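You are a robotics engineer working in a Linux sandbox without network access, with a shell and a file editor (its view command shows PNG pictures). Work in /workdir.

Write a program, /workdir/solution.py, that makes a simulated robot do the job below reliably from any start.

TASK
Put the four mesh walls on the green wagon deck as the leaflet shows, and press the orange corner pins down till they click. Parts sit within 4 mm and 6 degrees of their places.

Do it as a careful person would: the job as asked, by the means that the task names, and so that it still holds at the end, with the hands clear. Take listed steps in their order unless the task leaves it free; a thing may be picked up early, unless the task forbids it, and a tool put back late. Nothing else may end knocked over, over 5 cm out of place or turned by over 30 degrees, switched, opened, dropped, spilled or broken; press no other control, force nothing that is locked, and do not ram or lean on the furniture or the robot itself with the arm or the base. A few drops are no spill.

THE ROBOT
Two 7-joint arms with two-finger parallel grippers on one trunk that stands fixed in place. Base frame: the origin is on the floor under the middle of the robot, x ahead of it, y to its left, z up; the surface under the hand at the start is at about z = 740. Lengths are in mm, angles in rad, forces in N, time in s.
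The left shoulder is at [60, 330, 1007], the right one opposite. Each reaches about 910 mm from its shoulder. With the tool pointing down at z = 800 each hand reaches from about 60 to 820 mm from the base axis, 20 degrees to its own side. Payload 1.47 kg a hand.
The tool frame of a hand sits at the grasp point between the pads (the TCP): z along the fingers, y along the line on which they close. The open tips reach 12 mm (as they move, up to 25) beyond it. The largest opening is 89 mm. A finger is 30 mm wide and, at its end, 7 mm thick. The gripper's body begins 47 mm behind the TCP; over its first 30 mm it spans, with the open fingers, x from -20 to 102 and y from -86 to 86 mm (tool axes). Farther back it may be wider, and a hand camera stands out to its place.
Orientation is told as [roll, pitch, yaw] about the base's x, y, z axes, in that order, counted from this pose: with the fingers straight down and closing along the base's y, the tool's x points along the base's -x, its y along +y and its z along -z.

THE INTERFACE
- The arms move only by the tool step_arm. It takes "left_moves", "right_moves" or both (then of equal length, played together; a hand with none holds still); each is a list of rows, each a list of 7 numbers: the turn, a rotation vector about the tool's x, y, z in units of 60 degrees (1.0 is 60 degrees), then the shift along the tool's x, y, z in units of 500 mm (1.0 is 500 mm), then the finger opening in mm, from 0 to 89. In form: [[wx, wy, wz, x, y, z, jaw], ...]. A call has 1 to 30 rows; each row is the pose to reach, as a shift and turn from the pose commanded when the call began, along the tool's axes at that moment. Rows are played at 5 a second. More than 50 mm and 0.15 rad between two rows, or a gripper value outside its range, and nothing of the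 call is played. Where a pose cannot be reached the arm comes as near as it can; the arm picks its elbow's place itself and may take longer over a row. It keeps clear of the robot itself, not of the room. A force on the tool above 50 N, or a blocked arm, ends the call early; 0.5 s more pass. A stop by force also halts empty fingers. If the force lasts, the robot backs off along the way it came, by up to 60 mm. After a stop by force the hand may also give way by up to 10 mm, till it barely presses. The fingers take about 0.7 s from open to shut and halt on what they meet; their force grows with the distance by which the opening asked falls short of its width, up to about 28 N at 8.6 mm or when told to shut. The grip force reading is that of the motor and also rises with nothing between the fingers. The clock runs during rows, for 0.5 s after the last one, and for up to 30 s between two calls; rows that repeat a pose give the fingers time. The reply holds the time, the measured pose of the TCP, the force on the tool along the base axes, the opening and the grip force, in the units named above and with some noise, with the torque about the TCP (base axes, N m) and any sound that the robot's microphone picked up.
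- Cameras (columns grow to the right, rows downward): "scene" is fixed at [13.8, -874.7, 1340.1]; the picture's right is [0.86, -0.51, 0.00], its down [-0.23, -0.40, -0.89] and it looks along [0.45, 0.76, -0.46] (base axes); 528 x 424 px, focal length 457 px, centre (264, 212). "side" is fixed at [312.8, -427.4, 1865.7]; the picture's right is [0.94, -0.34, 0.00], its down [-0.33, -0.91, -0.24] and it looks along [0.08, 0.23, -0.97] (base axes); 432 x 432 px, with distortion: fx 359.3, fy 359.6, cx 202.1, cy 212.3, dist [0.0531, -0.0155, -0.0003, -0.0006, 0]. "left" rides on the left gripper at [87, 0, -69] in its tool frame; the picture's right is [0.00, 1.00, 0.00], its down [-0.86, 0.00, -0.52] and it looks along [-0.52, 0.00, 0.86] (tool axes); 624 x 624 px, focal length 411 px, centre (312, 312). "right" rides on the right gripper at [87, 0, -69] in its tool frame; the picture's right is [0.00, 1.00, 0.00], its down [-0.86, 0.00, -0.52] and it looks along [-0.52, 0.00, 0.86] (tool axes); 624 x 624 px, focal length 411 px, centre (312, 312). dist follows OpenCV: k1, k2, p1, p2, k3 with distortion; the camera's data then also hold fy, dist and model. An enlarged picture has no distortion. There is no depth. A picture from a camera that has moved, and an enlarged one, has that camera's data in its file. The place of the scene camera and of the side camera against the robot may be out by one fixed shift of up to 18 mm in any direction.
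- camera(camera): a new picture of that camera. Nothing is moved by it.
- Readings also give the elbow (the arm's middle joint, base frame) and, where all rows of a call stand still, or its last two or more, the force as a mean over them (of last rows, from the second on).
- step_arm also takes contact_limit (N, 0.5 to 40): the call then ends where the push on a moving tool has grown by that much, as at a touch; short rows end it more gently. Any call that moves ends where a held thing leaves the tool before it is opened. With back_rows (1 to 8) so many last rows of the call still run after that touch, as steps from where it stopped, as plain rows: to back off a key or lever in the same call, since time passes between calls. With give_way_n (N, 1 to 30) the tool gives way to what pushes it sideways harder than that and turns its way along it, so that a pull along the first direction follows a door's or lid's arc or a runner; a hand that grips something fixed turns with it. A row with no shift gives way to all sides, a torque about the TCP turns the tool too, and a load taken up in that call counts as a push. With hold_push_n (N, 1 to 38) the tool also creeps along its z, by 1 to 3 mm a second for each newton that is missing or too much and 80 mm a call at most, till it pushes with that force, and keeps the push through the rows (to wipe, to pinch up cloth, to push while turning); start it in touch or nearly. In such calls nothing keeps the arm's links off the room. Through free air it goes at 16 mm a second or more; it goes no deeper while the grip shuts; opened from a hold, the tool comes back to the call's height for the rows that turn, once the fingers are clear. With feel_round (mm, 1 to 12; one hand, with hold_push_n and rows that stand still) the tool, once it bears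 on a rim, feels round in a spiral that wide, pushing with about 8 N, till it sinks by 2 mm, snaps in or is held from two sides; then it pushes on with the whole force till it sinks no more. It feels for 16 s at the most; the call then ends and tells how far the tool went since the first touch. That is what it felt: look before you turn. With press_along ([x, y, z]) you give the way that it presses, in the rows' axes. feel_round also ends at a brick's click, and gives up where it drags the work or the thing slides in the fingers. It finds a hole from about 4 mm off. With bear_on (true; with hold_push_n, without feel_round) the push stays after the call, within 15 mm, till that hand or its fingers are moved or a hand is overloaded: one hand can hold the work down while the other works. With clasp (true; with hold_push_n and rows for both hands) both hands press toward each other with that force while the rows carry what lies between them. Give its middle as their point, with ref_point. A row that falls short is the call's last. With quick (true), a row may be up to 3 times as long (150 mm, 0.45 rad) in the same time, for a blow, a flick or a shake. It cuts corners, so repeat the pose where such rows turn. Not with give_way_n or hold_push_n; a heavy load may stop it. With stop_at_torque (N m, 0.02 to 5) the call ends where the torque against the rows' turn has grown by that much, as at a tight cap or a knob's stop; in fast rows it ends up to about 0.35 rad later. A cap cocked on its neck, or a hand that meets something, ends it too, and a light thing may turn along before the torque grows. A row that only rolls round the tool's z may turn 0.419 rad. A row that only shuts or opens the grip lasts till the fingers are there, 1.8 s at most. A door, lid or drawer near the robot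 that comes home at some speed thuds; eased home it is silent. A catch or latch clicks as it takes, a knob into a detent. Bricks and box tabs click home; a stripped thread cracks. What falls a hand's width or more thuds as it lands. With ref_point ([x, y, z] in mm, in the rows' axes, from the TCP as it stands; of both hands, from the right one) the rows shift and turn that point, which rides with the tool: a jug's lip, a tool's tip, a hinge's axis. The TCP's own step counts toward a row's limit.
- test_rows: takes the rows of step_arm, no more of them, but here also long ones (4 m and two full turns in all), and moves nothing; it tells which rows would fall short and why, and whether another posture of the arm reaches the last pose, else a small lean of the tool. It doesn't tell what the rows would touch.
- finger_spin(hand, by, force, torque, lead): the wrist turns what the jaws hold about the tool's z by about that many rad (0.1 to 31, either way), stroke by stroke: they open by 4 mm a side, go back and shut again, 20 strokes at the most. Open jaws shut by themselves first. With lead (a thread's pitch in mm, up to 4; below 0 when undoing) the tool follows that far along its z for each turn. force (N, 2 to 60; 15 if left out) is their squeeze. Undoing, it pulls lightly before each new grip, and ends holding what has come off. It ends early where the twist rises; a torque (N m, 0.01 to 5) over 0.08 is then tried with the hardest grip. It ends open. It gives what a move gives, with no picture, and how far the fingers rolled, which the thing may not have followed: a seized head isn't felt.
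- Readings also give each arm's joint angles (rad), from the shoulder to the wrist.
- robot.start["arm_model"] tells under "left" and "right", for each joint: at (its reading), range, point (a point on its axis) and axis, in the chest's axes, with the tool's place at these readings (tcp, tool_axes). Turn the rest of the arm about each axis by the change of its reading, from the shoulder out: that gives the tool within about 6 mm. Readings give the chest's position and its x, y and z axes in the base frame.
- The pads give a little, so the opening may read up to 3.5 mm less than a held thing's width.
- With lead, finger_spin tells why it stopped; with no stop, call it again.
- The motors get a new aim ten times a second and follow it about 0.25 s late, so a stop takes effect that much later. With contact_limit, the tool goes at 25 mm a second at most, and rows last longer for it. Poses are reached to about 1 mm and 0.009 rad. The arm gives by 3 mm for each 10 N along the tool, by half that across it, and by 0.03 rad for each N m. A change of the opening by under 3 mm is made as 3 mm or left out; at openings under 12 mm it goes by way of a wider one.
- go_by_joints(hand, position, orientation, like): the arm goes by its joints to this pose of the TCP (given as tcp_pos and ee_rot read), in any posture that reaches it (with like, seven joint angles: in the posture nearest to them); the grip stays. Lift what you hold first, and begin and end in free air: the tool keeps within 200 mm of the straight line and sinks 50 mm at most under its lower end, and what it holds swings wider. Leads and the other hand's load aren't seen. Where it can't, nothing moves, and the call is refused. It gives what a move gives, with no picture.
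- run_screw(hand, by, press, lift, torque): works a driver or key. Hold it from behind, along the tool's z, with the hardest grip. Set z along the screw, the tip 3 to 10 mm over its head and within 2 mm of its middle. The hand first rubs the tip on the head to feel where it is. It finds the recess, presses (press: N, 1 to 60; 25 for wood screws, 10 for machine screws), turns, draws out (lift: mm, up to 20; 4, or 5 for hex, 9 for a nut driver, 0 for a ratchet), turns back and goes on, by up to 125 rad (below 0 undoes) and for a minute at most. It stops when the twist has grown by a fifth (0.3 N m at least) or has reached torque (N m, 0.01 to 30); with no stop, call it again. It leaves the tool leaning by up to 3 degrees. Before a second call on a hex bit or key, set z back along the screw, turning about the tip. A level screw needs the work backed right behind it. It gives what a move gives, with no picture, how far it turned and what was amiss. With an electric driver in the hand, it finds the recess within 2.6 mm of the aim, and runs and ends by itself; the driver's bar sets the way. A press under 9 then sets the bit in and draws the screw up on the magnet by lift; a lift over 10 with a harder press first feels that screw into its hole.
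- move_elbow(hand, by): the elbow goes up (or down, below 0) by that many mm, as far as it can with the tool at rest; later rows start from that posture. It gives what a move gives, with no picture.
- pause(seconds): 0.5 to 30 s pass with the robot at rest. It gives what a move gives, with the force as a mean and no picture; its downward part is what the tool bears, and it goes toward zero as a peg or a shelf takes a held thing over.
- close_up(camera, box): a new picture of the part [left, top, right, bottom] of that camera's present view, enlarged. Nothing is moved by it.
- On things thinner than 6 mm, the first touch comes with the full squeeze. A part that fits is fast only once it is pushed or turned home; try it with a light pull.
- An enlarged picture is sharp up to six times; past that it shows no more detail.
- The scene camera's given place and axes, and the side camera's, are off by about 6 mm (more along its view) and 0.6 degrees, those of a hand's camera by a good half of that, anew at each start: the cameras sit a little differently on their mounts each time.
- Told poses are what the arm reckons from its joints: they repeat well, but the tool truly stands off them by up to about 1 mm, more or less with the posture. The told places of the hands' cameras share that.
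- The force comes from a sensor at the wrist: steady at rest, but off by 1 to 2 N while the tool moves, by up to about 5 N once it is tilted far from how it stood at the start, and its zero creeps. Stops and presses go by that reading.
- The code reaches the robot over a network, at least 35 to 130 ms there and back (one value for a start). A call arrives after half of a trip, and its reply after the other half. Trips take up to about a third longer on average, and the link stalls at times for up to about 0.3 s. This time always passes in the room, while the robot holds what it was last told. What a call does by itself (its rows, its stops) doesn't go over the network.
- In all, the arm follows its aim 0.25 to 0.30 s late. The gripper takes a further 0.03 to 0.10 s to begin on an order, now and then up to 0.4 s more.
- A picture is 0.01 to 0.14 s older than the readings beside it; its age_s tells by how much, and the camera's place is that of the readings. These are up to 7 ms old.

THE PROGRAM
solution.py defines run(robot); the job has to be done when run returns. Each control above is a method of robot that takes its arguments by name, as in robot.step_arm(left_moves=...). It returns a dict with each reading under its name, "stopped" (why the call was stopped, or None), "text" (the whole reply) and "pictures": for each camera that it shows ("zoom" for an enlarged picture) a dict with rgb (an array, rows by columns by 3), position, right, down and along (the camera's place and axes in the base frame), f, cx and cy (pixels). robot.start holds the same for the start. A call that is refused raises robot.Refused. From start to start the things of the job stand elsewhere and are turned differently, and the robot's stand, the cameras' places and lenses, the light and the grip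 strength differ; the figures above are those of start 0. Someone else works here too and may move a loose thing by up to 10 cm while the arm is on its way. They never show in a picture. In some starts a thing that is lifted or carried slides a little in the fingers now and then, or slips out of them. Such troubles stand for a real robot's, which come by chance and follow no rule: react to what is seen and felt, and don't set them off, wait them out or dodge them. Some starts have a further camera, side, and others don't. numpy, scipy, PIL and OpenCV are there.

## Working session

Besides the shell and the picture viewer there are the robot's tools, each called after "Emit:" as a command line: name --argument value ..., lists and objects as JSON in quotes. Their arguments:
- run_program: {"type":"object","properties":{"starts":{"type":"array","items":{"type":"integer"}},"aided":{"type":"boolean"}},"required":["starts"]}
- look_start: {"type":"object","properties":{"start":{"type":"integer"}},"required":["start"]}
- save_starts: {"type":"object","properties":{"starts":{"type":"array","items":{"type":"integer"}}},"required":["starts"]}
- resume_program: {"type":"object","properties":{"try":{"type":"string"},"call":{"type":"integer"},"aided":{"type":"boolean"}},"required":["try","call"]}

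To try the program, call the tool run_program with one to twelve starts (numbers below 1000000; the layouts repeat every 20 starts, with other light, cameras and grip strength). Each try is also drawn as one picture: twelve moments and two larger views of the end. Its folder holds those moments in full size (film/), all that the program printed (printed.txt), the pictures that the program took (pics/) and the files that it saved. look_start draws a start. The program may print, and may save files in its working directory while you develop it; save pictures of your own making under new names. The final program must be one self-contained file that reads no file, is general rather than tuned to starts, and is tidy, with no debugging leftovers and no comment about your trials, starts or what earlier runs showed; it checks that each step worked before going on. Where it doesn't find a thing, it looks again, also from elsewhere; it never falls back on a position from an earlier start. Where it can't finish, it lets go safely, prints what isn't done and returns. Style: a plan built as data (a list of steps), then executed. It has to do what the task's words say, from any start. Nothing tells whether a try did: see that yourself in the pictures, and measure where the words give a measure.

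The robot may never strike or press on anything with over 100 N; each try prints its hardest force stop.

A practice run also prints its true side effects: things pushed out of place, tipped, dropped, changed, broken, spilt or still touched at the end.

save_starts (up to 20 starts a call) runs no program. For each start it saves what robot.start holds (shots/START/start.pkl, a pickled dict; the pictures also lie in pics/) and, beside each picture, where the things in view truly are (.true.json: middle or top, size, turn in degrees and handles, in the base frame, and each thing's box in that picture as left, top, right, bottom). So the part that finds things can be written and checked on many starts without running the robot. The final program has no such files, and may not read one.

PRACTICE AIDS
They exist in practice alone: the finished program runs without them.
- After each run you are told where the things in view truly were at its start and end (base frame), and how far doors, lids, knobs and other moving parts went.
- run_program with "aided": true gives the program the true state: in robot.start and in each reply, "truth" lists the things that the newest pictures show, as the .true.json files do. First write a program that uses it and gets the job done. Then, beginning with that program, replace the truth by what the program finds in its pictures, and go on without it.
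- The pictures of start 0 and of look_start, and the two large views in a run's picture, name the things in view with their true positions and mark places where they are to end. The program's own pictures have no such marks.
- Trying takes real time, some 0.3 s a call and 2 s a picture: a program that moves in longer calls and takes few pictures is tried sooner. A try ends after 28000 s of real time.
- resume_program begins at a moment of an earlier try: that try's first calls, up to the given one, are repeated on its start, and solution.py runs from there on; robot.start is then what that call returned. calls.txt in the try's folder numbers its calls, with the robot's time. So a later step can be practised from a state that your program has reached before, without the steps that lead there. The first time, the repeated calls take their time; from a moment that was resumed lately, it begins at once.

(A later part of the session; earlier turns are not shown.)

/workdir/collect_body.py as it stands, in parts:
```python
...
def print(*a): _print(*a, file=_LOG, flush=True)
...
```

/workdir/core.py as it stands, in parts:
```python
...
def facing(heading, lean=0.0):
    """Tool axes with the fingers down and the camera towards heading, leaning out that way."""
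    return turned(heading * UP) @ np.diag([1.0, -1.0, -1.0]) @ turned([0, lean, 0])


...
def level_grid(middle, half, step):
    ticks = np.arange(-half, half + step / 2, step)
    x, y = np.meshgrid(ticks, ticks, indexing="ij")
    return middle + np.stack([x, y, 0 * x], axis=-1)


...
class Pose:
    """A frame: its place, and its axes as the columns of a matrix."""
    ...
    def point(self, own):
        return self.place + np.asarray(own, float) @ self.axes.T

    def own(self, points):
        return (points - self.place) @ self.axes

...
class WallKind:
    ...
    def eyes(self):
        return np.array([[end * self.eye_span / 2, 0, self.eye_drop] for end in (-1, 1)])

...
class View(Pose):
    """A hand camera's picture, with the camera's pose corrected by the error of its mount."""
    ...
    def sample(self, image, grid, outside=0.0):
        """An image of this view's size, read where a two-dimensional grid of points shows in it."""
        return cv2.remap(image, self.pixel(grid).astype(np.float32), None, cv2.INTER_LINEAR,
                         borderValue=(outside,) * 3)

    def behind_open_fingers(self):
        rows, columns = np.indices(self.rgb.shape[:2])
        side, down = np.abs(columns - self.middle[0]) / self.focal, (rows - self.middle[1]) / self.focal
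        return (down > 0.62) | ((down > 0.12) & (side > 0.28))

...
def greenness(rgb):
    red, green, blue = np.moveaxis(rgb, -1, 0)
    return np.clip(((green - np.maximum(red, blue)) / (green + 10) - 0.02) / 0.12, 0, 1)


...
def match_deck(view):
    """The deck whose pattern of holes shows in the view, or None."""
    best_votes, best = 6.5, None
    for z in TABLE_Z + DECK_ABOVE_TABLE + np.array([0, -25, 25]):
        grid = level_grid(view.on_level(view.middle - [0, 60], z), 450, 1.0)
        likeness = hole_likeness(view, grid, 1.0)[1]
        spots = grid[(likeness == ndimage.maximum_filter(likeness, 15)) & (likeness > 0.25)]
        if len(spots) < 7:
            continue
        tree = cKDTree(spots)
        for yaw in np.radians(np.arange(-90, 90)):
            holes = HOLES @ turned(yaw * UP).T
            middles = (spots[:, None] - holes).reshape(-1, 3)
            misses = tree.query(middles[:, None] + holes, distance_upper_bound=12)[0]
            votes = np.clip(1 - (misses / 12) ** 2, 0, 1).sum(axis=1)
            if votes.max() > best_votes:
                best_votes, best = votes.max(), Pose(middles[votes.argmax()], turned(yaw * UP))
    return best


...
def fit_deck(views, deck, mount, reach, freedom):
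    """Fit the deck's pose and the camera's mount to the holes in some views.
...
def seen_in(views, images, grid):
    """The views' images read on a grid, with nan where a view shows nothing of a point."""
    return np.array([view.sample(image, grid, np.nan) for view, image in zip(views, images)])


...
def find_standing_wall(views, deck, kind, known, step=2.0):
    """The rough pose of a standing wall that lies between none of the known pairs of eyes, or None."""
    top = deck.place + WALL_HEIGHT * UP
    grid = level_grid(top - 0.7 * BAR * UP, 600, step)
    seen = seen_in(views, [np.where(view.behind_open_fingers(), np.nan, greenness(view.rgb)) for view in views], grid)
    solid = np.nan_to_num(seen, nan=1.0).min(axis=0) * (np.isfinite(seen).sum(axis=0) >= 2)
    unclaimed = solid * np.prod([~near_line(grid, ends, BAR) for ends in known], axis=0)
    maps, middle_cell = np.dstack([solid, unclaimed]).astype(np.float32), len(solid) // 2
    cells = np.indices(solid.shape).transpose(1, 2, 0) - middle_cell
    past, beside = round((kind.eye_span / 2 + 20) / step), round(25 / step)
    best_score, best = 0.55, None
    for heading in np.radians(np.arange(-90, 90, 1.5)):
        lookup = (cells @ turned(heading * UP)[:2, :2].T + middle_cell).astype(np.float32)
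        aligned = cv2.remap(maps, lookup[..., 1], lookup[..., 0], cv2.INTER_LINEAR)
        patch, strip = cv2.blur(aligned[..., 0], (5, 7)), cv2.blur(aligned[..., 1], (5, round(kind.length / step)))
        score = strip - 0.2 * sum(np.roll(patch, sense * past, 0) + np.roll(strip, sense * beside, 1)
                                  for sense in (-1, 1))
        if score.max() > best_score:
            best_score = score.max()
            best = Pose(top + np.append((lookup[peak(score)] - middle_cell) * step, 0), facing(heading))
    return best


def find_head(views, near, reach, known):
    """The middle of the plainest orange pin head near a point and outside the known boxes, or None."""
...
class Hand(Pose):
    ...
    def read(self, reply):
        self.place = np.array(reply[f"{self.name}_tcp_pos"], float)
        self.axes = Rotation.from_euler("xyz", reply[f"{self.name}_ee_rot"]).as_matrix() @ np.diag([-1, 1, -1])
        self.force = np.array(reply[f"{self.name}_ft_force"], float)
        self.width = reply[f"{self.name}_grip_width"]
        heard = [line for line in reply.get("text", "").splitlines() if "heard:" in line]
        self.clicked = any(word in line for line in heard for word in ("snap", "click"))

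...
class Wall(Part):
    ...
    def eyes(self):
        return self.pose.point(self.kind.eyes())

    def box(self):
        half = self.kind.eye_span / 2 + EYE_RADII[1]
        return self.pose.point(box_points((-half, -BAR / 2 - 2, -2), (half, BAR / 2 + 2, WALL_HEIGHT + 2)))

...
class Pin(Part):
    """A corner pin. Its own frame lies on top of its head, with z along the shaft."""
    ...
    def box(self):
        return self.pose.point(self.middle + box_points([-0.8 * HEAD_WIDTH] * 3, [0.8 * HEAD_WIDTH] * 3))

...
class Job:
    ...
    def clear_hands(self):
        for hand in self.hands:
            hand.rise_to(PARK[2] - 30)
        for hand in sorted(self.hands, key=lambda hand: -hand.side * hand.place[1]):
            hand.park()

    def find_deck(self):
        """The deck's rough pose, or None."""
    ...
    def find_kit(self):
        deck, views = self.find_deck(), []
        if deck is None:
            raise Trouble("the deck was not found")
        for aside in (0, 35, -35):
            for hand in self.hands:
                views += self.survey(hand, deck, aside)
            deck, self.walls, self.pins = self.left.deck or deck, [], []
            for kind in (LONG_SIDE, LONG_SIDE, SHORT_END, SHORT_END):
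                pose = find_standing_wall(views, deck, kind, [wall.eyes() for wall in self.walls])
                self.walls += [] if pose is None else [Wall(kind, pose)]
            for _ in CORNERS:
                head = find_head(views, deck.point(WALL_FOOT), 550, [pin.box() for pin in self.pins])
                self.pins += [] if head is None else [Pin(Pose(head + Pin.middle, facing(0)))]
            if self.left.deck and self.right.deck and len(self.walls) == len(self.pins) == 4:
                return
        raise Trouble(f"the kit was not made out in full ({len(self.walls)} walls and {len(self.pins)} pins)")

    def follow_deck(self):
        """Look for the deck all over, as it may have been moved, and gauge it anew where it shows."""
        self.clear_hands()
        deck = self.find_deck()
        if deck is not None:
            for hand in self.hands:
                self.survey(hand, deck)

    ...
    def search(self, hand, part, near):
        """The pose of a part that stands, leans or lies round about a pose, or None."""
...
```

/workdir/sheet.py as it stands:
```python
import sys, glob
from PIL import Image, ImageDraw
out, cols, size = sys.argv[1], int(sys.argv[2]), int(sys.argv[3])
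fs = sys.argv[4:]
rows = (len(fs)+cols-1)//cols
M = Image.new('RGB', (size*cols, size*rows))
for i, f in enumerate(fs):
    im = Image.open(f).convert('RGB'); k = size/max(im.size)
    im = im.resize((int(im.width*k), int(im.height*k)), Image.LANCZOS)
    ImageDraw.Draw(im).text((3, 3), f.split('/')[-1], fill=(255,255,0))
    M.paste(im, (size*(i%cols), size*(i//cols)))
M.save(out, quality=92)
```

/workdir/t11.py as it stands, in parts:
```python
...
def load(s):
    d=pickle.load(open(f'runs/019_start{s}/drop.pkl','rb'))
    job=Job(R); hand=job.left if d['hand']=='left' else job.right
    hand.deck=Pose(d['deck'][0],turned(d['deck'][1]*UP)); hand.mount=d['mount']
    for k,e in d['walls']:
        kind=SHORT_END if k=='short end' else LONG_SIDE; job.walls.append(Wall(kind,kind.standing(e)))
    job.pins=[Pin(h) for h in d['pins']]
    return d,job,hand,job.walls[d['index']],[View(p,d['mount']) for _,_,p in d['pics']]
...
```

Emit:
run_program --starts '[124,125,126,127,128,129,130,131,132,133,134,135]'

```text
start 124: the program ran to its end; ended at 553 s after 395 calls; force stops 0; side effects: none; picture: runs/065_start124/film.png
truly, at the start (base frame, mm): short mesh end middle [369.0, 285.0, 811.0], turned 0.0 degrees; long mesh side middle [551.0, 220.0, 811.0], turned -90.0 degrees; short mesh end middle [369.0, -285.0, 811.0], turned 0.0 degrees; long mesh side middle [551.0, -220.0, 811.0], turned -90.0 degrees; corner pin middle [308.0, 365.0, 819.0], turned -90.0 degrees; corner pin middle [398.0, 365.0, 819.0], turned -90.0 degrees; corner pin middle [308.0, -365.0, 819.0], turned -90.0 degrees; corner pin middle [398.0, -365.0, 819.0], turned -90.0 degrees; wagon deck middle [374.0, 0.0, 762.0], turned -90.0 degrees; wagon bed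 kit board middle [403.0, 0.0, 768.0], turned -90.0 degrees
truly, at the end (base frame, mm): short mesh end middle [374.0, 200.0, 813.0], turned 0.0 degrees; long mesh side middle [489.0, 0.0, 813.0], turned -90.0 degrees; short mesh end middle [374.0, -200.0, 813.0], turned 0.0 degrees; long mesh side middle [259.0, 0.0, 813.0], turned -90.0 degrees; corner pin middle [259.0, 200.0, 827.0], turned -90.0 degrees; corner pin middle [489.0, 200.0, 827.0], turned -78.0 degrees; corner pin middle [259.0, -200.0, 827.0], turned -90.0 degrees; corner pin middle [489.0, -200.0, 827.0], turned -90.0 degrees
The wagon bed is assembled.

start 125: the program ran to its end; ended at 539 s after 386 calls; force stops 0; side effects: none; picture: runs/065_start125/film.png
truly, at the start (base frame, mm): short mesh end middle [419.0, 385.0, 811.0], turned 0.0 degrees; long mesh side middle [601.0, 320.0, 811.0], turned -90.0 degrees; short mesh end middle [419.0, -185.0, 811.0], turned 0.0 degrees; long mesh side middle [601.0, -120.0, 811.0], turned -90.0 degrees; corner pin middle [358.0, 465.0, 819.0], turned -90.0 degrees; corner pin middle [448.0, 465.0, 819.0], turned -90.0 degrees; corner pin middle [358.0, -265.0, 819.0], turned -90.0 degrees; corner pin middle [448.0, -265.0, 819.0], turned -90.0 degrees; wagon deck middle [424.0, 100.0, 762.0], turned -90.0 degrees; wagon bed kit board middle [453.0, 100.0, 768.0], turned -90.0 degrees
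truly, at the end (base frame, mm): short mesh end middle [424.0, 300.0, 813.0], turned 0.0 degrees; long mesh side middle [539.0, 100.0, 813.0], turned -90.0 degrees; short mesh end middle [424.0, -100.0, 813.0], turned 0.0 degrees; long mesh side middle [309.0, 100.0, 813.0], turned -90.0 degrees; corner pin middle [309.0, 300.0, 827.0], turned -90.0 degrees; corner pin middle [539.0, 300.0, 827.0], turned -90.0 degrees; corner pin middle [309.0, -100.0, 827.0], turned -90.0 degrees; corner pin middle [539.0, -100.0, 827.0], turned -90.0 degrees
The wagon bed is assembled.

start 126: the program ran to its end; ended at 539 s after 382 calls; force stops 0; side effects: none; picture: runs/065_start126/film.png
truly, at the start (base frame, mm): short mesh end middle [369.0, 385.0, 811.0], turned 0.0 degrees; long mesh side middle [551.0, 320.0, 811.0], turned -90.0 degrees; short mesh end middle [369.0, -185.0, 811.0], turned 0.0 degrees; long mesh side middle [551.0, -120.0, 811.0], turned -90.0 degrees; corner pin middle [308.0, 465.0, 819.0], turned -90.0 degrees; corner pin middle [398.0, 465.0, 819.0], turned -90.0 degrees; corner pin middle [308.0, -265.0, 819.0], turned -90.0 degrees; corner pin middle [398.0, -265.0, 819.0], turned -90.0 degrees; wagon deck middle [374.0, 100.0, 762.0], turned -90.0 degrees; wagon bed kit board middle [403.0, 100.0, 768.0], turned -90.0 degrees
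truly, at the end (base frame, mm): short mesh end middle [374.0, 300.0, 813.0], turned 0.0 degrees; long mesh side middle [489.0, 100.0, 813.0], turned -90.0 degrees; short mesh end middle [374.0, -100.0, 813.0], turned 0.0 degrees; long mesh side middle [259.0, 100.0, 813.0], turned -90.0 degrees; corner pin middle [259.0, 300.0, 827.0], turned -90.0 degrees; corner pin middle [489.0, 300.0, 827.0], turned -90.0 degrees; corner pin middle [259.0, -100.0, 827.0], turned -90.0 degrees; corner pin middle [489.0, -100.0, 827.0], turned -90.0 degrees
The wagon bed is assembled.

start 127: the program ran to its end; ended at 561 s after 397 calls; force stops 0; side effects: none; picture: runs/065_start127/film.png
truly, at the start (base frame, mm): short mesh end middle [369.0, 285.0, 811.0], turned 0.0 degrees; long mesh side middle [551.0, 220.0, 811.0], turned -90.0 degrees; short mesh end middle [369.0, -285.0, 811.0], turned 0.0 degrees; long mesh side middle [551.0, -220.0, 811.0], turned -90.0 degrees; corner pin middle [308.0, 365.0, 819.0], turned -90.0 degrees; corner pin middle [398.0, 365.0, 819.0], turned -90.0 degrees; corner pin middle [308.0, -365.0, 819.0], turned -90.0 degrees; corner pin middle [398.0, -365.0, 819.0], turned -90.0 degrees; wagon deck middle [374.0, 0.0, 762.0], turned -90.0 degrees; wagon bed kit board middle [403.0, 0.0, 768.0], turned -90.0 degrees
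truly, at the end (base frame, mm): short mesh end middle [374.0, 200.0, 813.0], turned 0.0 degrees; long mesh side middle [259.0, 0.0, 813.0], turned -90.0 degrees; short mesh end middle [374.0, -200.0, 813.0], turned 0.0 degrees; long mesh side middle [489.0, 0.0, 813.0], turned -90.0 degrees; corner pin middle [259.0, 200.0, 827.0], turned -90.0 degrees; corner pin middle [489.0, 200.0, 827.0], turned -90.0 degrees; corner pin middle [259.0, -200.0, 827.0], turned -90.0 degrees; corner pin middle [489.0, -200.0, 827.0], turned -90.0 degrees
The wagon bed is assembled.

start 128: the program ran to its end; ended at 560 s after 389 calls; force stops 0; side effects: none; picture: runs/065_start128/film.png
truly, at the start (base frame, mm): short mesh end middle [419.0, 285.0, 811.0], turned 0.0 degrees; long mesh side middle [601.0, 220.0, 811.0], turned -90.0 degrees; short mesh end middle [419.0, -285.0, 811.0], turned 0.0 degrees; long mesh side middle [601.0, -220.0, 811.0], turned -90.0 degrees; corner pin middle [358.0, 365.0, 819.0], turned -90.0 degrees; corner pin middle [448.0, 365.0, 819.0], turned -90.0 degrees; corner pin middle [358.0, -365.0, 819.0], turned -90.0 degrees; corner pin middle [448.0, -365.0, 819.0], turned -90.0 degrees; wagon deck middle [424.0, 0.0, 762.0], turned -90.0 degrees; wagon bed kit board middle [453.0, 0.0, 768.0], turned -90.0 degrees
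truly, at the end (base frame, mm): short mesh end middle [424.0, 200.0, 813.0], turned 0.0 degrees; long mesh side middle [539.0, 0.0, 813.0], turned -90.0 degrees; short mesh end middle [424.0, -200.0, 813.0], turned 0.0 degrees; long mesh side middle [309.0, 0.0, 813.0], turned -90.0 degrees; corner pin middle [309.0, 200.0, 827.0], turned -84.0 degrees; corner pin middle [539.0, 200.0, 827.0], turned -78.0 degrees; corner pin middle [309.0, -200.0, 827.0], turned -83.0 degrees; corner pin middle [539.0, -200.0, 827.0], turned -82.0 degrees
The wagon bed is assembled.

start 129: the program ran to its end; ended at 535 s after 378 calls; force stops 0; side effects: none; picture: runs/065_start129/film.png
truly, at the start (base frame, mm): short mesh end middle [369.0, 185.0, 811.0], turned 0.0 degrees; long mesh side middle [551.0, 120.0, 811.0], turned -90.0 degrees; short mesh end middle [369.0, -385.0, 811.0], turned 0.0 degrees; long mesh side middle [551.0, -320.0, 811.0], turned -90.0 degrees; corner pin middle [308.0, 265.0, 819.0], turned -90.0 degrees; corner pin middle [398.0, 265.0, 819.0], turned -90.0 degrees; corner pin middle [308.0, -465.0, 819.0], turned -90.0 degrees; corner pin middle [398.0, -465.0, 819.0], turned -90.0 degrees; wagon deck middle [374.0, -100.0, 762.0], turned -90.0 degrees; wagon bed kit board middle [403.0, -100.0, 768.0], turned -90.0 degrees
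truly, at the end (base frame, mm): short mesh end middle [374.0, 100.0, 813.0], turned 0.0 degrees; long mesh side middle [259.0, -100.0, 813.0], turned -90.0 degrees; short mesh end middle [374.0, -300.0, 813.0], turned 0.0 degrees; long mesh side middle [489.0, -100.0, 814.0], turned -90.0 degrees; corner pin middle [259.0, 100.0, 827.0], turned -90.0 degrees; corner pin middle [489.0, 100.0, 827.0], turned -90.0 degrees; corner pin middle [259.0, -300.0, 827.0], turned -90.0 degrees; corner pin middle [489.0, -300.0, 827.0], turned -90.0 degrees
The wagon bed is assembled.

start 130: the program ran to its end; ended at 543 s after 384 calls; force stops 0; side effects: none; picture: runs/065_start130/film.png
truly, at the start (base frame, mm): short mesh end middle [369.0, 385.0, 811.0], turned 0.0 degrees; long mesh side middle [551.0, 320.0, 811.0], turned -90.0 degrees; short mesh end middle [369.0, -185.0, 811.0], turned 0.0 degrees; long mesh side middle [551.0, -120.0, 811.0], turned -90.0 degrees; corner pin middle [308.0, 465.0, 819.0], turned -90.0 degrees; corner pin middle [398.0, 465.0, 819.0], turned -90.0 degrees; corner pin middle [308.0, -265.0, 819.0], turned -90.0 degrees; corner pin middle [398.0, -265.0, 819.0], turned -90.0 degrees; wagon deck middle [374.0, 100.0, 762.0], turned -90.0 degrees; wagon bed kit board middle [403.0, 100.0, 768.0], turned -90.0 degrees
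truly, at the end (base frame, mm): short mesh end middle [374.0, 300.0, 813.0], turned 0.0 degrees; long mesh side middle [489.0, 100.0, 814.0], turned -90.0 degrees; short mesh end middle [374.0, -100.0, 813.0], turned 0.0 degrees; long mesh side middle [259.0, 100.0, 813.0], turned -90.0 degrees; corner pin middle [259.0, 300.0, 827.0], turned -90.0 degrees; corner pin middle [489.0, 300.0, 827.0], turned -90.0 degrees; corner pin middle [259.0, -100.0, 827.0], turned -90.0 degrees; corner pin middle [489.0, -100.0, 827.0], turned -90.0 degrees
The wagon bed is assembled.

start 131: the program ran to its end; ended at 560 s after 380 calls; force stops 0; side effects: none; picture: runs/065_start131/film.png
truly, at the start (base frame, mm): short mesh end middle [369.0, 185.0, 811.0], turned 0.0 degrees; long mesh side middle [551.0, 120.0, 811.0], turned -90.0 degrees; short mesh end middle [369.0, -385.0, 811.0], turned 0.0 degrees; long mesh side middle [551.0, -320.0, 811.0], turned -90.0 degrees; corner pin middle [308.0, 265.0, 819.0], turned -90.0 degrees; corner pin middle [398.0, 265.0, 819.0], turned -90.0 degrees; corner pin middle [308.0, -465.0, 819.0], turned -90.0 degrees; corner pin middle [398.0, -465.0, 819.0], turned -90.0 degrees; wagon deck middle [374.0, -100.0, 762.0], turned -90.0 degrees; wagon bed kit board middle [403.0, -100.0, 768.0], turned -90.0 degrees
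truly, at the end (base frame, mm): short mesh end middle [374.0, 100.0, 813.0], turned 0.0 degrees; long mesh side middle [259.0, -100.0, 813.0], turned -90.0 degrees; short mesh end middle [374.0, -300.0, 813.0], turned 0.0 degrees; long mesh side middle [489.0, -100.0, 814.0], turned -90.0 degrees; corner pin middle [259.0, 100.0, 827.0], turned -90.0 degrees; corner pin middle [489.0, 100.0, 827.0], turned -78.0 degrees; corner pin middle [259.0, -300.0, 827.0], turned -100.0 degrees; corner pin middle [489.0, -300.0, 827.0], turned -90.0 degrees
The wagon bed is assembled.

start 132: the program ran to its end; ended at 543 s after 386 calls; force stops 0; side effects: none; picture: runs/065_start132/film.png
truly, at the start (base frame, mm): short mesh end middle [369.0, 335.0, 811.0], turned 0.0 degrees; long mesh side middle [551.0, 270.0, 811.0], turned -90.0 degrees; short mesh end middle [369.0, -235.0, 811.0], turned 0.0 degrees; long mesh side middle [551.0, -170.0, 811.0], turned -90.0 degrees; corner pin middle [308.0, 415.0, 819.0], turned -90.0 degrees; corner pin middle [398.0, 415.0, 819.0], turned -90.0 degrees; corner pin middle [308.0, -315.0, 819.0], turned -90.0 degrees; corner pin middle [398.0, -315.0, 819.0], turned -90.0 degrees; wagon deck middle [374.0, 50.0, 762.0], turned -90.0 degrees; wagon bed kit board middle [403.0, 50.0, 768.0], turned -90.0 degrees
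truly, at the end (base frame, mm): short mesh end middle [374.0, 250.0, 813.0], turned 0.0 degrees; long mesh side middle [489.0, 51.0, 814.0], turned -90.0 degrees; short mesh end middle [374.0, -150.0, 813.0], turned 0.0 degrees; long mesh side middle [259.0, 50.0, 813.0], turned -90.0 degrees; corner pin middle [259.0, 250.0, 827.0], turned -90.0 degrees; corner pin middle [489.0, 250.0, 827.0], turned -90.0 degrees; corner pin middle [259.0, -150.0, 827.0], turned -89.0 degrees; corner pin middle [489.0, -150.0, 827.0], turned -98.0 degrees
The wagon bed is assembled.

start 133: the program ran to its end; ended at 539 s after 384 calls; force stops 0; side effects: none; picture: runs/065_start133/film.png
truly, at the start (base frame, mm): short mesh end middle [369.0, 335.0, 811.0], turned 0.0 degrees; long mesh side middle [551.0, 270.0, 811.0], turned -90.0 degrees; short mesh end middle [369.0, -235.0, 811.0], turned 0.0 degrees; long mesh side middle [551.0, -170.0, 811.0], turned -90.0 degrees; corner pin middle [308.0, 415.0, 819.0], turned -90.0 degrees; corner pin middle [398.0, 415.0, 819.0], turned -90.0 degrees; corner pin middle [308.0, -315.0, 819.0], turned -90.0 degrees; corner pin middle [398.0, -315.0, 819.0], turned -90.0 degrees; wagon deck middle [374.0, 50.0, 762.0], turned -90.0 degrees; wagon bed kit board middle [403.0, 50.0, 768.0], turned -90.0 degrees
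truly, at the end (base frame, mm): short mesh end middle [374.0, 250.0, 813.0], turned 0.0 degrees; long mesh side middle [489.0, 50.0, 813.0], turned -90.0 degrees; short mesh end middle [374.0, -150.0, 813.0], turned 0.0 degrees; long mesh side middle [259.0, 50.0, 813.0], turned -90.0 degrees; corner pin middle [259.0, 250.0, 827.0], turned -90.0 degrees; corner pin middle [489.0, 250.0, 827.0], turned -90.0 degrees; corner pin middle [259.0, -150.0, 827.0], turned -90.0 degrees; corner pin middle [489.0, -150.0, 827.0], turned -91.0 degrees
The wagon bed is assembled.

start 134: the program ran to its end; ended at 229 s after 104 calls; force stops 0; side effects: none; picture: runs/065_start134/film.png
truly, at the start (base frame, mm): short mesh end middle [469.0, 335.0, 811.0], turned 0.0 degrees; long mesh side middle [651.0, 270.0, 811.0], turned -90.0 degrees; short mesh end middle [469.0, -235.0, 811.0], turned 0.0 degrees; long mesh side middle [651.0, -170.0, 811.0], turned -90.0 degrees; corner pin middle [408.0, 415.0, 819.0], turned -90.0 degrees; corner pin middle [498.0, 415.0, 819.0], turned -90.0 degrees; corner pin middle [408.0, -315.0, 819.0], turned -90.0 degrees; corner pin middle [498.0, -315.0, 819.0], turned -90.0 degrees; wagon deck middle [474.0, 50.0, 762.0], turned -90.0 degrees; wagon bed kit board middle [503.0, 50.0, 768.0], turned -90.0 degrees
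truly, at the end (base frame, mm): short mesh end middle [469.0, 335.0, 811.0], turned 0.0 degrees; long mesh side middle [651.0, 270.0, 811.0], turned -90.0 degrees; short mesh end middle [469.0, -235.0, 811.0], turned 0.0 degrees; long mesh side middle [651.0, -170.0, 811.0], turned -90.0 degrees; corner pin middle [408.0, 415.0, 819.0], turned -90.0 degrees; corner pin middle [498.0, 415.0, 819.0], turned -90.0 degrees; corner pin middle [408.0, -315.0, 819.0], turned -90.0 degrees; corner pin middle [498.0, -315.0, 819.0], turned -90.0 degrees
Nothing is assembled: the kit was not made out in full (3 walls and 4 pins).

start 135: the program ran to its end; ended at 578 s after 385 calls; force stops 0; side effects: none; picture: runs/065_start135/film.png
truly, at the start (base frame, mm): short mesh end middle [369.0, 285.0, 811.0], turned 0.0 degrees; long mesh side middle [551.0, 220.0, 811.0], turned -90.0 degrees; short mesh end middle [369.0, -285.0, 811.0], turned 0.0 degrees; long mesh side middle [551.0, -220.0, 811.0], turned -90.0 degrees; corner pin middle [308.0, 365.0, 819.0], turned -90.0 degrees; corner pin middle [398.0, 365.0, 819.0], turned -90.0 degrees; corner pin middle [308.0, -365.0, 819.0], turned -90.0 degrees; corner pin middle [398.0, -365.0, 819.0], turned -90.0 degrees; wagon deck middle [374.0, 0.0, 762.0], turned -90.0 degrees; wagon bed kit board middle [403.0, 0.0, 768.0], turned -90.0 degrees
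truly, at the end (base frame, mm): short mesh end middle [374.0, 200.0, 813.0], turned 0.0 degrees; long mesh side middle [259.0, 0.0, 813.0], turned -90.0 degrees; short mesh end middle [374.0, -200.0, 813.0], turned 0.0 degrees; long mesh side middle [489.0, 0.0, 813.0], turned -90.0 degrees; corner pin middle [259.0, 200.0, 827.0], turned -97.0 degrees; corner pin middle [489.0, 200.0, 827.0], turned -90.0 degrees; corner pin middle [259.0, -200.0, 827.0], turned -90.0 degrees; corner pin middle [489.0, -200.0, 827.0], turned -90.0 degrees
The wagon bed is assembled.
```

```bash
cd /workdir; ls runs/065_start134/pics | head -8; ls runs/065_start134/pics/*.png | wc -l; cat runs/065_start134/pics/$(ls runs/065_start134/pics | grep json | sed -n 6p) | tr -d ' \n' | cut -c1-400; echo; python sheet.py /workdir/v/s134.png 4 312 $(ls runs/065_start134/pics/*_left.png runs/065_start134/pics/*_right.png | sort | sed -n '4,15p')
```

```text
000_left.json
000_left.png
000_right.json
000_right.png
000_scene.json
000_scene.png
000_side.json
000_side.png
47
{"position":[455.5,85.5,1134.5],"right":[0.0004,-1.0,0.0011],"down":[-0.9954,-0.0004,0.0959],"along":[-0.0959,-0.0011,-0.9954],"f":411.4,"cx":312.0,"cy":312.0,"age_s":0.021}
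```

View /workdir/v/s134.png

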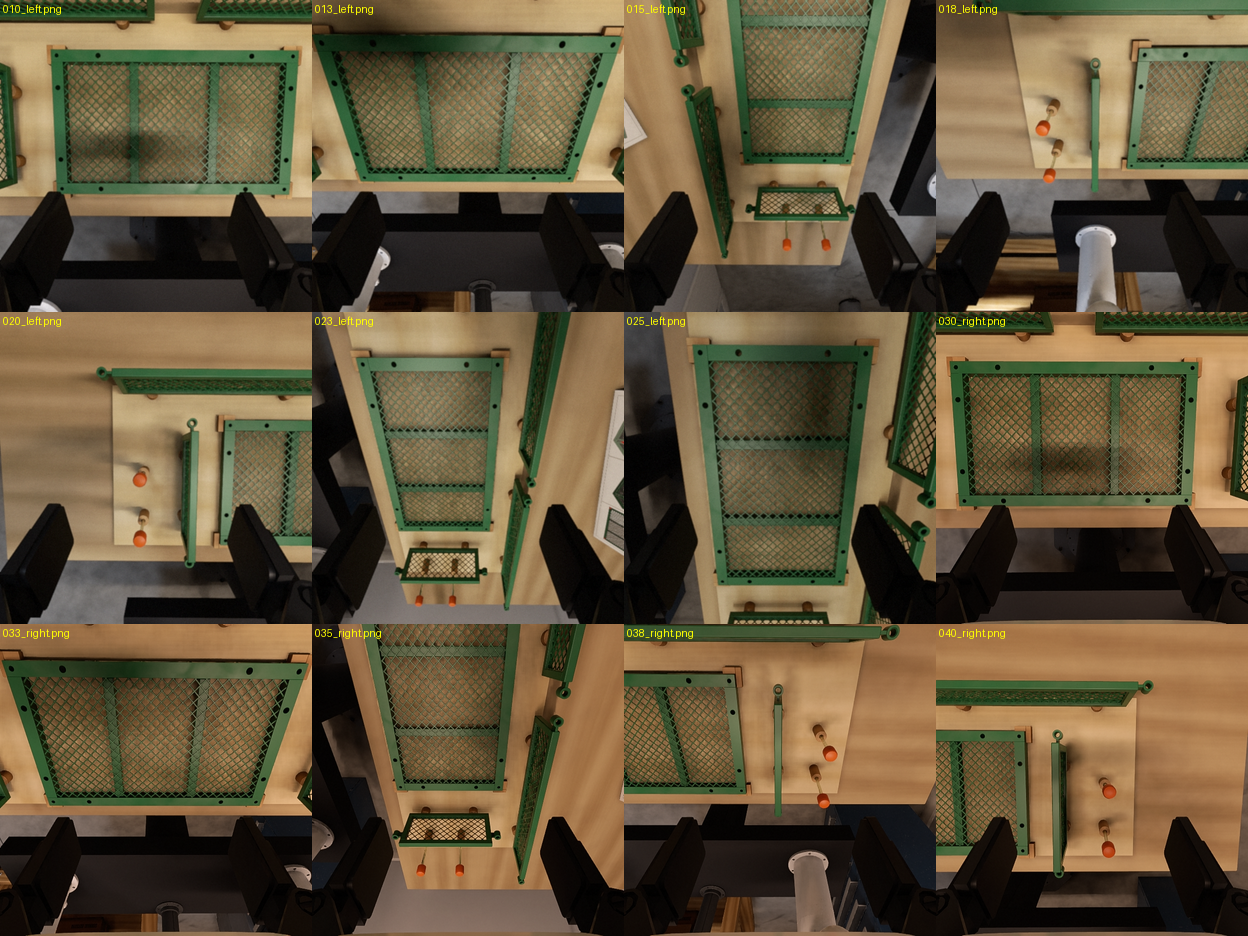

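```bash
cd /workdir && cat > t19.py <<'E'
"""replay the survey of a run on its saved pictures"""
import sys,glob,json,re,numpy as np,cv2,importlib
from PIL import Image
import core as C
np.set_printoptions(suppress=True,precision=2,linewidth=200)
def pics(run):
    out=[]
    for f in sorted(glob.glob(f'runs/{run}/pics/*.json')):
        m=re.search(r'/(\d+)_(left|right)\.json',f)
        if m and int(m.group(1))>0:
            d=json.load(open(f)); d['rgb']=np.array(Image.open(f[:-4]+'png').convert('RGB')); out.append((m.group(2),d))
    return out
def survey(run,rounds=1):
    P=pics(run); v=C.View(P[0][1],np.zeros(6)); deck=C.match_deck(v)
    deck=C.fit_deck([v],deck,np.zeros(6),12,[0]*6+C.DECK_FREEDOM)[0]
    views=[]; mounts={'left':np.zeros(6),'right':np.zeros(6)}; decks={}; ag=[]
    for k in range(2*rounds):
        g=P[1+7*k:8+7*k]; n=g[0][0]; assert all(x==n for x,_ in g)
        vs=[C.View(d,mounts[n]) for _,d in g]; dk=deck
        for reach in (14,4): dk,mounts[n],a=C.fit_deck(vs,dk,mounts[n],reach,C.MOUNT_FREEDOM+C.DECK_FREEDOM)
        decks[n]=dk; views+=vs; ag.append(a)
    return views,decks,ag
if __name__=='__main__':
    views,decks,ag=survey(sys.argv[1],3); print(ag,decks['left'].place,decks['right'].place)
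    deck=decks['left']
    for n in (14,28,42):
        ws=[]
        for kind in (C.LONG_SIDE,C.LONG_SIDE,C.SHORT_END,C.SHORT_END):
            p=C.find_standing_wall(views[:n],deck,kind,[w.eyes() for w in ws]); print(n,kind.length,None if p is None else (p.place,p.axes[:,0]))
            if p: ws.append(C.Wall(kind,p))
    grid=C.level_grid(deck.place+(100-0.7*12)*C.UP,600,2.0)
    seen=C.seen_in(views[:14],[np.where(v.behind_open_fingers(),np.nan,C.greenness(v.rgb)) for v in views[:14]],grid)
    solid=np.nan_to_num(seen,nan=1.0).min(0)*(np.isfinite(seen).sum(0)>=2)
    g=[cv2.resize(C.greenness(views[i].rgb),(300,300),interpolation=cv2.INTER_AREA) for i in (2,5,9,12)]
    cv2.imwrite('v/solid.png',255*np.hstack([solid[::-1,::-1][:600,:600],np.vstack([np.hstack(g[:2]),np.hstack(g[2:])])]))
E
python t19.py 065_start134
```

```text
[47, 60, 45, 53, 55, 59] [473.2   50.62 771.83] [474.55  51.55 771.49]
14 370 (array([ 651.2 , -169.38,  871.83]), array([ 0., -1.,  0.]))
14 370 (array([651.2 , 270.62, 871.83]), array([ 0., -1.,  0.]))
14 200 (array([463.2 , 336.62, 871.83]), array([1., 0., 0.]))
14 200 None
28 370 (array([651.2 , 272.62, 871.83]), array([ 0., -1.,  0.]))
28 370 (array([ 651.2 , -169.38,  871.83]), array([ 0., -1.,  0.]))
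28 200 (array([463.2 , 334.62, 871.83]), array([1., 0., 0.]))
28 200 None
42 370 (array([651.2 , 272.62, 871.83]), array([ 0., -1.,  0.]))
42 370 (array([ 651.2 , -169.38,  871.83]), array([ 0., -1.,  0.]))
42 200 (array([469.2 , 334.62, 871.83]), array([1., 0., 0.]))
42 200 None[ WARN:0@26.615] global loadsave.cpp:1063 imwrite_ Unsupported depth image for selected encoder is fallbacked to CV_8U.
```

View /workdir/v/solid.png

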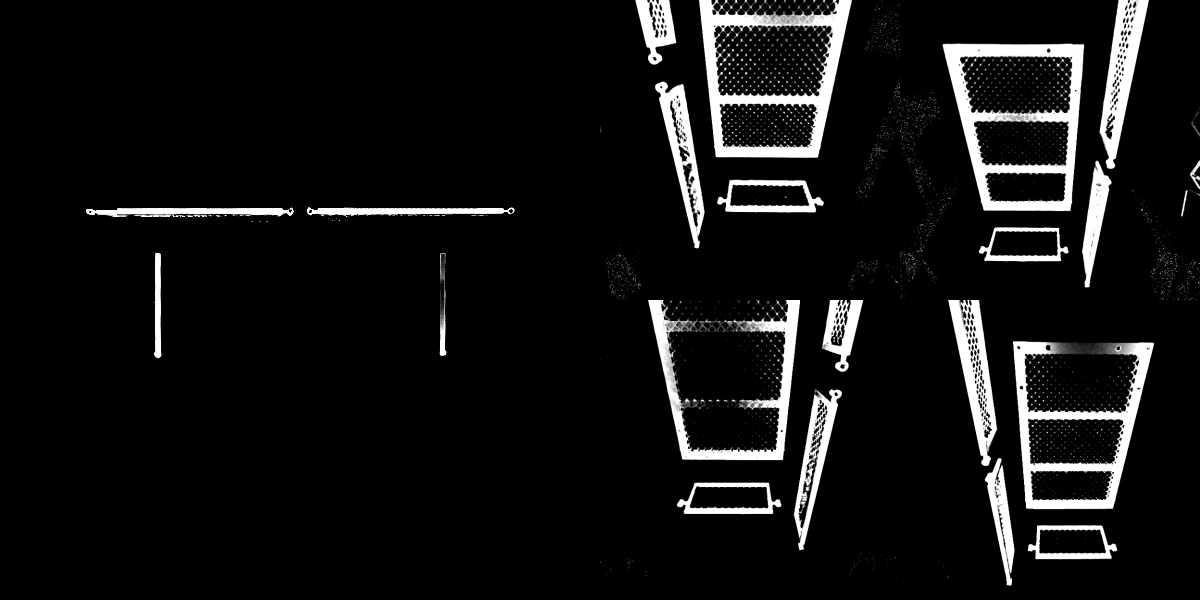

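```bash
cd /workdir; cat > t20.py <<'E'
import sys,glob,pickle,os,numpy as np,cv2
from multiprocessing import Pool
import core as C, t19
def one(run):
    cv2.setNumThreads(1)
    views,decks,ag=t19.survey(run); deck=decks['left']; out={}
    def col(vs,pts):
        g=pts[None]
        return np.array([np.nanmedian(v.sample(np.where(v.behind_open_fingers()[...,None],np.nan,v.rgb),g,np.nan)[0],axis=0) for v in vs])
    bars=np.concatenate([deck.point(np.linspace((x,-190,0),(x,190,0),40)) for x in (-115,115)])
    for n,vs in (('L',views[:7]),('R',views[7:])):
        c=col(vs,bars); out[n]=np.nanmedian(c/c[:,1:2],axis=0)[[0,2]]
    tops=[]
    for a,b in (((-95,285,98),(85,285,98)),((-95,-285,98),(85,-285,98)),((177,50,98),(177,390,98)),((177,-50,98),(177,-390,98))):
        c=col(views,deck.point(np.linspace(a,b,40))); tops.append((c[:,1]-np.maximum(c[:,0],c[:,2]))/(c[:,1]+10))
    out['tops']=np.array(tops); return run,out
if __name__=='__main__':
    import warnings; warnings.simplefilter('ignore')
    runs=[os.path.basename(r) for r in sorted(glob.glob('runs/06[235]_*')) if os.path.isdir(r+'/pics')]
    with Pool(os.cpu_count()) as p: R=dict(p.map(one,runs))
    pickle.dump(R,open('v/t20.pkl','wb'))
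    print(len(R),os.cpu_count()); print(R['065_start134']['tops'][1])
    rg=np.array([[o['L'],o['R']] for o in R.values()]).reshape(-1,2); print('R/G,B/G pct',np.percentile(rg,[0,10,50,90,100],axis=0).T)
    low=sorted((np.nanmin(o['tops']),r,np.sort(o['tops'],axis=1)[:,1].min(),o['L'],o['R']) for r,o in R.items())
    for l in low[:7]: print('%.3f %s second %.3f'%l[:3],l[3],l[4])
E
python t20.py 2>&1 | grep -v Warn | tail -14
```

```text
36 2
[ nan  nan  nan  nan  nan 0.33  nan  nan  nan 0.26 0.13 0.1   nan  nan]
R/G,B/G pct [[0.49 0.55 0.59 0.63 0.68]
 [0.54 0.58 0.61 0.66 0.7 ]]
0.100 065_start134 second 0.129 [0.62 0.65] [0.67 0.57]
0.123 062_start109 second 0.164 [0.63 0.61] [0.64 0.57]
0.136 062_start102 second 0.152 [0.64 0.65] [0.62 0.58]
0.142 063_start114 second 0.151 [0.62 0.62] [0.64 0.58]
0.158 062_start103 second 0.224 [0.66 0.59] [0.59 0.59]
0.159 065_start125 second 0.245 [0.68 0.62] [0.59 0.61]
0.159 063_start116 second 0.171 [0.59 0.62] [0.62 0.6 ]
```

```bash
cd /workdir && cat > t21.py <<'E'
import sys,glob,pickle,os,inspect,numpy as np,cv2,warnings
warnings.simplefilter('ignore')
from multiprocessing import Pool
import core as C, t19
src=inspect.getsource(C.find_standing_wall)
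body=src[src.index('    unclaimed ='):].replace('best_score, best = 0.55, None','best_score, best = -1, None').replace('return best','return best_score, best')
ns=dict(vars(C)); exec('def f(solid,grid,top,kind,known,step=2.0):\n'+body,ns); f=ns['f']
def variants(seen):
    n=np.isfinite(seen).sum(0); s=np.sort(np.nan_to_num(seen,nan=2.0),axis=0); ok=n>=2
    yield 'min',np.minimum(s[0],1)*ok
    yield 'mean4',(np.nansum(seen,0)/np.maximum(n,1))**4*ok
    yield 'root',np.sqrt(np.minimum(s[0],1))*ok
    yield 'quant',np.minimum(np.take_along_axis(s,(n//4)[None],0)[0],1)*ok
    yield 'mean2+',(np.nansum(seen,0)/np.maximum(n,3))**3
def one(run):
    cv2.setNumThreads(1)
    views,decks,ag=t19.survey(run); deck=decks['left']; top=deck.place+100*C.UP
    grid=C.level_grid(top-0.7*12*C.UP,600,2.0)
    seen=C.seen_in(views,[np.where(v.behind_open_fingers(),np.nan,C.greenness(v.rgb)) for v in views],grid)
    truth=[deck.point(p) for p in ((177,220,100),(177,-220,100),(-5,285,100),(-5,-285,100))]
    out={}
    for name,solid in variants(seen):
        ws=[];sc=[];err=[]
        for kind in (C.LONG_SIDE,C.LONG_SIDE,C.SHORT_END,C.SHORT_END,C.SHORT_END):
            s,p=f(solid,grid,top,kind,[w.eyes() for w in ws]); ws.append(C.Wall(kind,p)); sc.append(s)
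            t=min(truth,key=lambda t:np.linalg.norm(t-p.place)); d=np.abs((t-p.place)@p.axes)[:2]
            tilt=np.abs(p.axes[:2,0]).min()*kind.eye_span/2; err.append([d[0],d[1]+tilt])
        out[name]=(min(sc[:4]),sc[4],*np.max(err[:4],axis=0))
    return run,out
if __name__=='__main__':
    runs=[os.path.basename(r) for r in sorted(glob.glob('runs/06[235]_*')) if os.path.isdir(r+'/pics')]
    with Pool(2) as p: R=dict(p.map(one,runs))
    for name in R[runs[0]]:
        a=np.array([o[name] for o in R.values()])
        print(name,'true lowest',np.sort(a[:,0])[:4],'false highest',np.sort(a[:,1])[-3:],'along',np.sort(a[:,2])[-3:],'across',np.sort(a[:,3])[-4:])
E
time python t21.py 2>&1 | tail
```

```text
Still running in the background as job /tmp/bash_jobs.1000/18c4abc70e62 (pid 13869).
```

```bash
cat /tmp/bash_jobs.1000/18c4abc70e62/stdout; cd /workdir
```

```text
min true lowest [0.5  0.71 0.73 0.75] false highest [0.12 0.12 0.15] along [ 9.34  9.64 10.24] across [5.75 5.8  6.11 7.87]
mean4 true lowest [0.56 0.73 0.76 0.76] false highest [0.31 0.32 0.33] along [ 9.31  9.34 10.24] across [3.24 6.11 7.8  7.87]
root true lowest [0.65 0.83 0.84 0.85] false highest [0.14 0.15 0.18] along [ 9.34  9.64 10.24] across [5.81 6.11 6.11 7.87]
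quant true lowest [0.79 0.8  0.8  0.82] false highest [0.8  0.81 0.81] along [8.15 8.69 8.9 ] across [3.97 5.18 7.8  9.87]
mean2+ true lowest [0.53 0.69 0.7  0.72] false highest [0.38 0.39 0.4 ] along [5.43 5.72 7.41] across [ 9.87  9.88 10.19 10.41]
```

```bash
cd /workdir && python - <<'E'
s=open('core.py').read()
def rep(a,b,n=1):
    global s
    assert s.count(a)==n,(a,s.count(a))
    s=s.replace(a,b)
rep('''    solid = np.nan_to_num(seen, nan=1.0).min(axis=0) * (np.isfinite(seen).sum(axis=0) >= 2)
''','''    palest = np.nan_to_num(seen, nan=1.0).min(axis=0) * (np.isfinite(seen).sum(axis=0) >= 2)
    solid = np.sqrt(palest)  # Glare leaves the paint only faintly green.
''')
rep('best_score, best = 0.55, None','best_score, best = 0.35, None')
rep('''        deck, views = self.find_deck(), []
''','''        deck = self.find_deck()
''')
rep('''            for hand in self.hands:
                views += self.survey(hand, deck, aside)
''','''            views = [view for hand in self.hands for view in self.survey(hand, deck, aside)]
''')
open('core.py','w').write(s)
t=open('t21.py').read()
t=t.replace("'best_score, best = 0.55, None'","'best_score, best = 0.35, None'").replace(".replace('return best',",".replace('(5, round(kind','(W, round(kind').replace('return best',")
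t=t.replace("known,step=2.0):","known,W,step=2.0):").replace("[w.eyes() for w in ws]); ws","[w.eyes() for w in ws],name); ws")
a=t.index("    yield 'min'"); b=t.index("def one")
t=t[:a]+"    for w in (7,9): yield w,np.sqrt(np.minimum(s[0],1))*ok\n"+t[b:]
open('t21.py','w').write(t)
E
time python t21.py 2>&1 | tail
```

```text
7 true lowest [0.53 0.67 0.69 0.73] false highest [0.12 0.14 0.14] along [ 9.32  9.34 10.24] across [1.51 1.96 5.8  7.87]
9 true lowest [0.41 0.53 0.54 0.57] false highest [0.08 0.08 0.1 ] along [ 9.34  9.78 10.24] across [3.26 3.49 3.79 3.96]
real	5m26.154s
user	9m41.923s
sys	0m3.028s
```

```bash
cd /workdir && python - <<'E'
s=open('core.py').read()
def rep(a,b,n=1):
    global s
    assert s.count(a)==n,(a,s.count(a))
    s=s.replace(a,b)
rep('best_score, best = 0.35, None','best_score, best = 0.2, None')
rep('(5, round(kind.length / step))','(9, round(kind.length / step))')
open('core.py','w').write(s)
E
cat > t22.py <<'E'
"""whole survey under a stronger colour cast than any seen"""
import numpy as np,core as C,t19,warnings; warnings.simplefilter('ignore')
P0=t19.pics
for run,gain in (('065_start134',(1,1,1)),('065_start134',(1.06,1,.94)),('062_start109',(1.08,1,.92)),('062_start106',(.88,1,1.12))):
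    def pics(r):
        P=P0(r)[:15]
        for _,d in P: d['rgb']=np.clip(d['rgb']*np.array(gain),0,255)
        return P
    t19.pics=pics; views,decks,ag=t19.survey(run); deck=decks['left']; ws=[]; ps=[]
    for kind in (C.LONG_SIDE,C.LONG_SIDE,C.SHORT_END,C.SHORT_END):
        p=C.find_standing_wall(views,deck,kind,[w.eyes() for w in ws]); ws+=[C.Wall(kind,p)] if p else []
    for _ in range(4):
        h=C.find_head(views,deck.point(C.WALL_FOOT),550,[p.box() for p in ps]); ps+=[] if h is None else [C.Pin(C.Pose(h+C.Pin.middle,C.facing(0)))]
    print(run,gain,ag,[deck.own(w.pose.place)[:2].round().tolist() for w in ws],[deck.own(p.pose.place)[:2].round().tolist() for p in ps])
E
python t22.py; awk 'length>120' core.py; cp core.py v/core_v7.py; cp core.py solution.py
```

```text
065_start134 (1, 1, 1) [47, 60] [[176.0, 220.0], [178.0, -220.0], [-12.0, 284.0], [-10.0, -286.0]] [[-65.0, -365.0], [25.0, -365.0], [-66.0, 365.0], [24.0, 365.0]]
065_start134 (1.06, 1, 0.94) [45, 54] [[176.0, 220.0], [176.0, -220.0], [-10.0, 284.0], [-10.0, -286.0]] [[-65.0, -365.0], [25.0, -365.0], [-67.0, 365.0], [24.0, 365.0]]
062_start109 (1.08, 1, 0.92) [60, 41] [[176.0, 220.0], [176.0, -220.0], [-12.0, 286.0], [-16.0, -286.0]] [[-67.0, -366.0], [-67.0, 365.0], [23.0, 366.0], [23.0, -366.0]]
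062_start106 (0.88, 1, 1.12) [63, 63] [[176.0, 218.0], [176.0, -216.0], [-12.0, 286.0], [-12.0, -286.0]] [[-67.0, -365.0], [24.0, 366.0], [-67.0, 365.0], [24.0, -365.0]]
```

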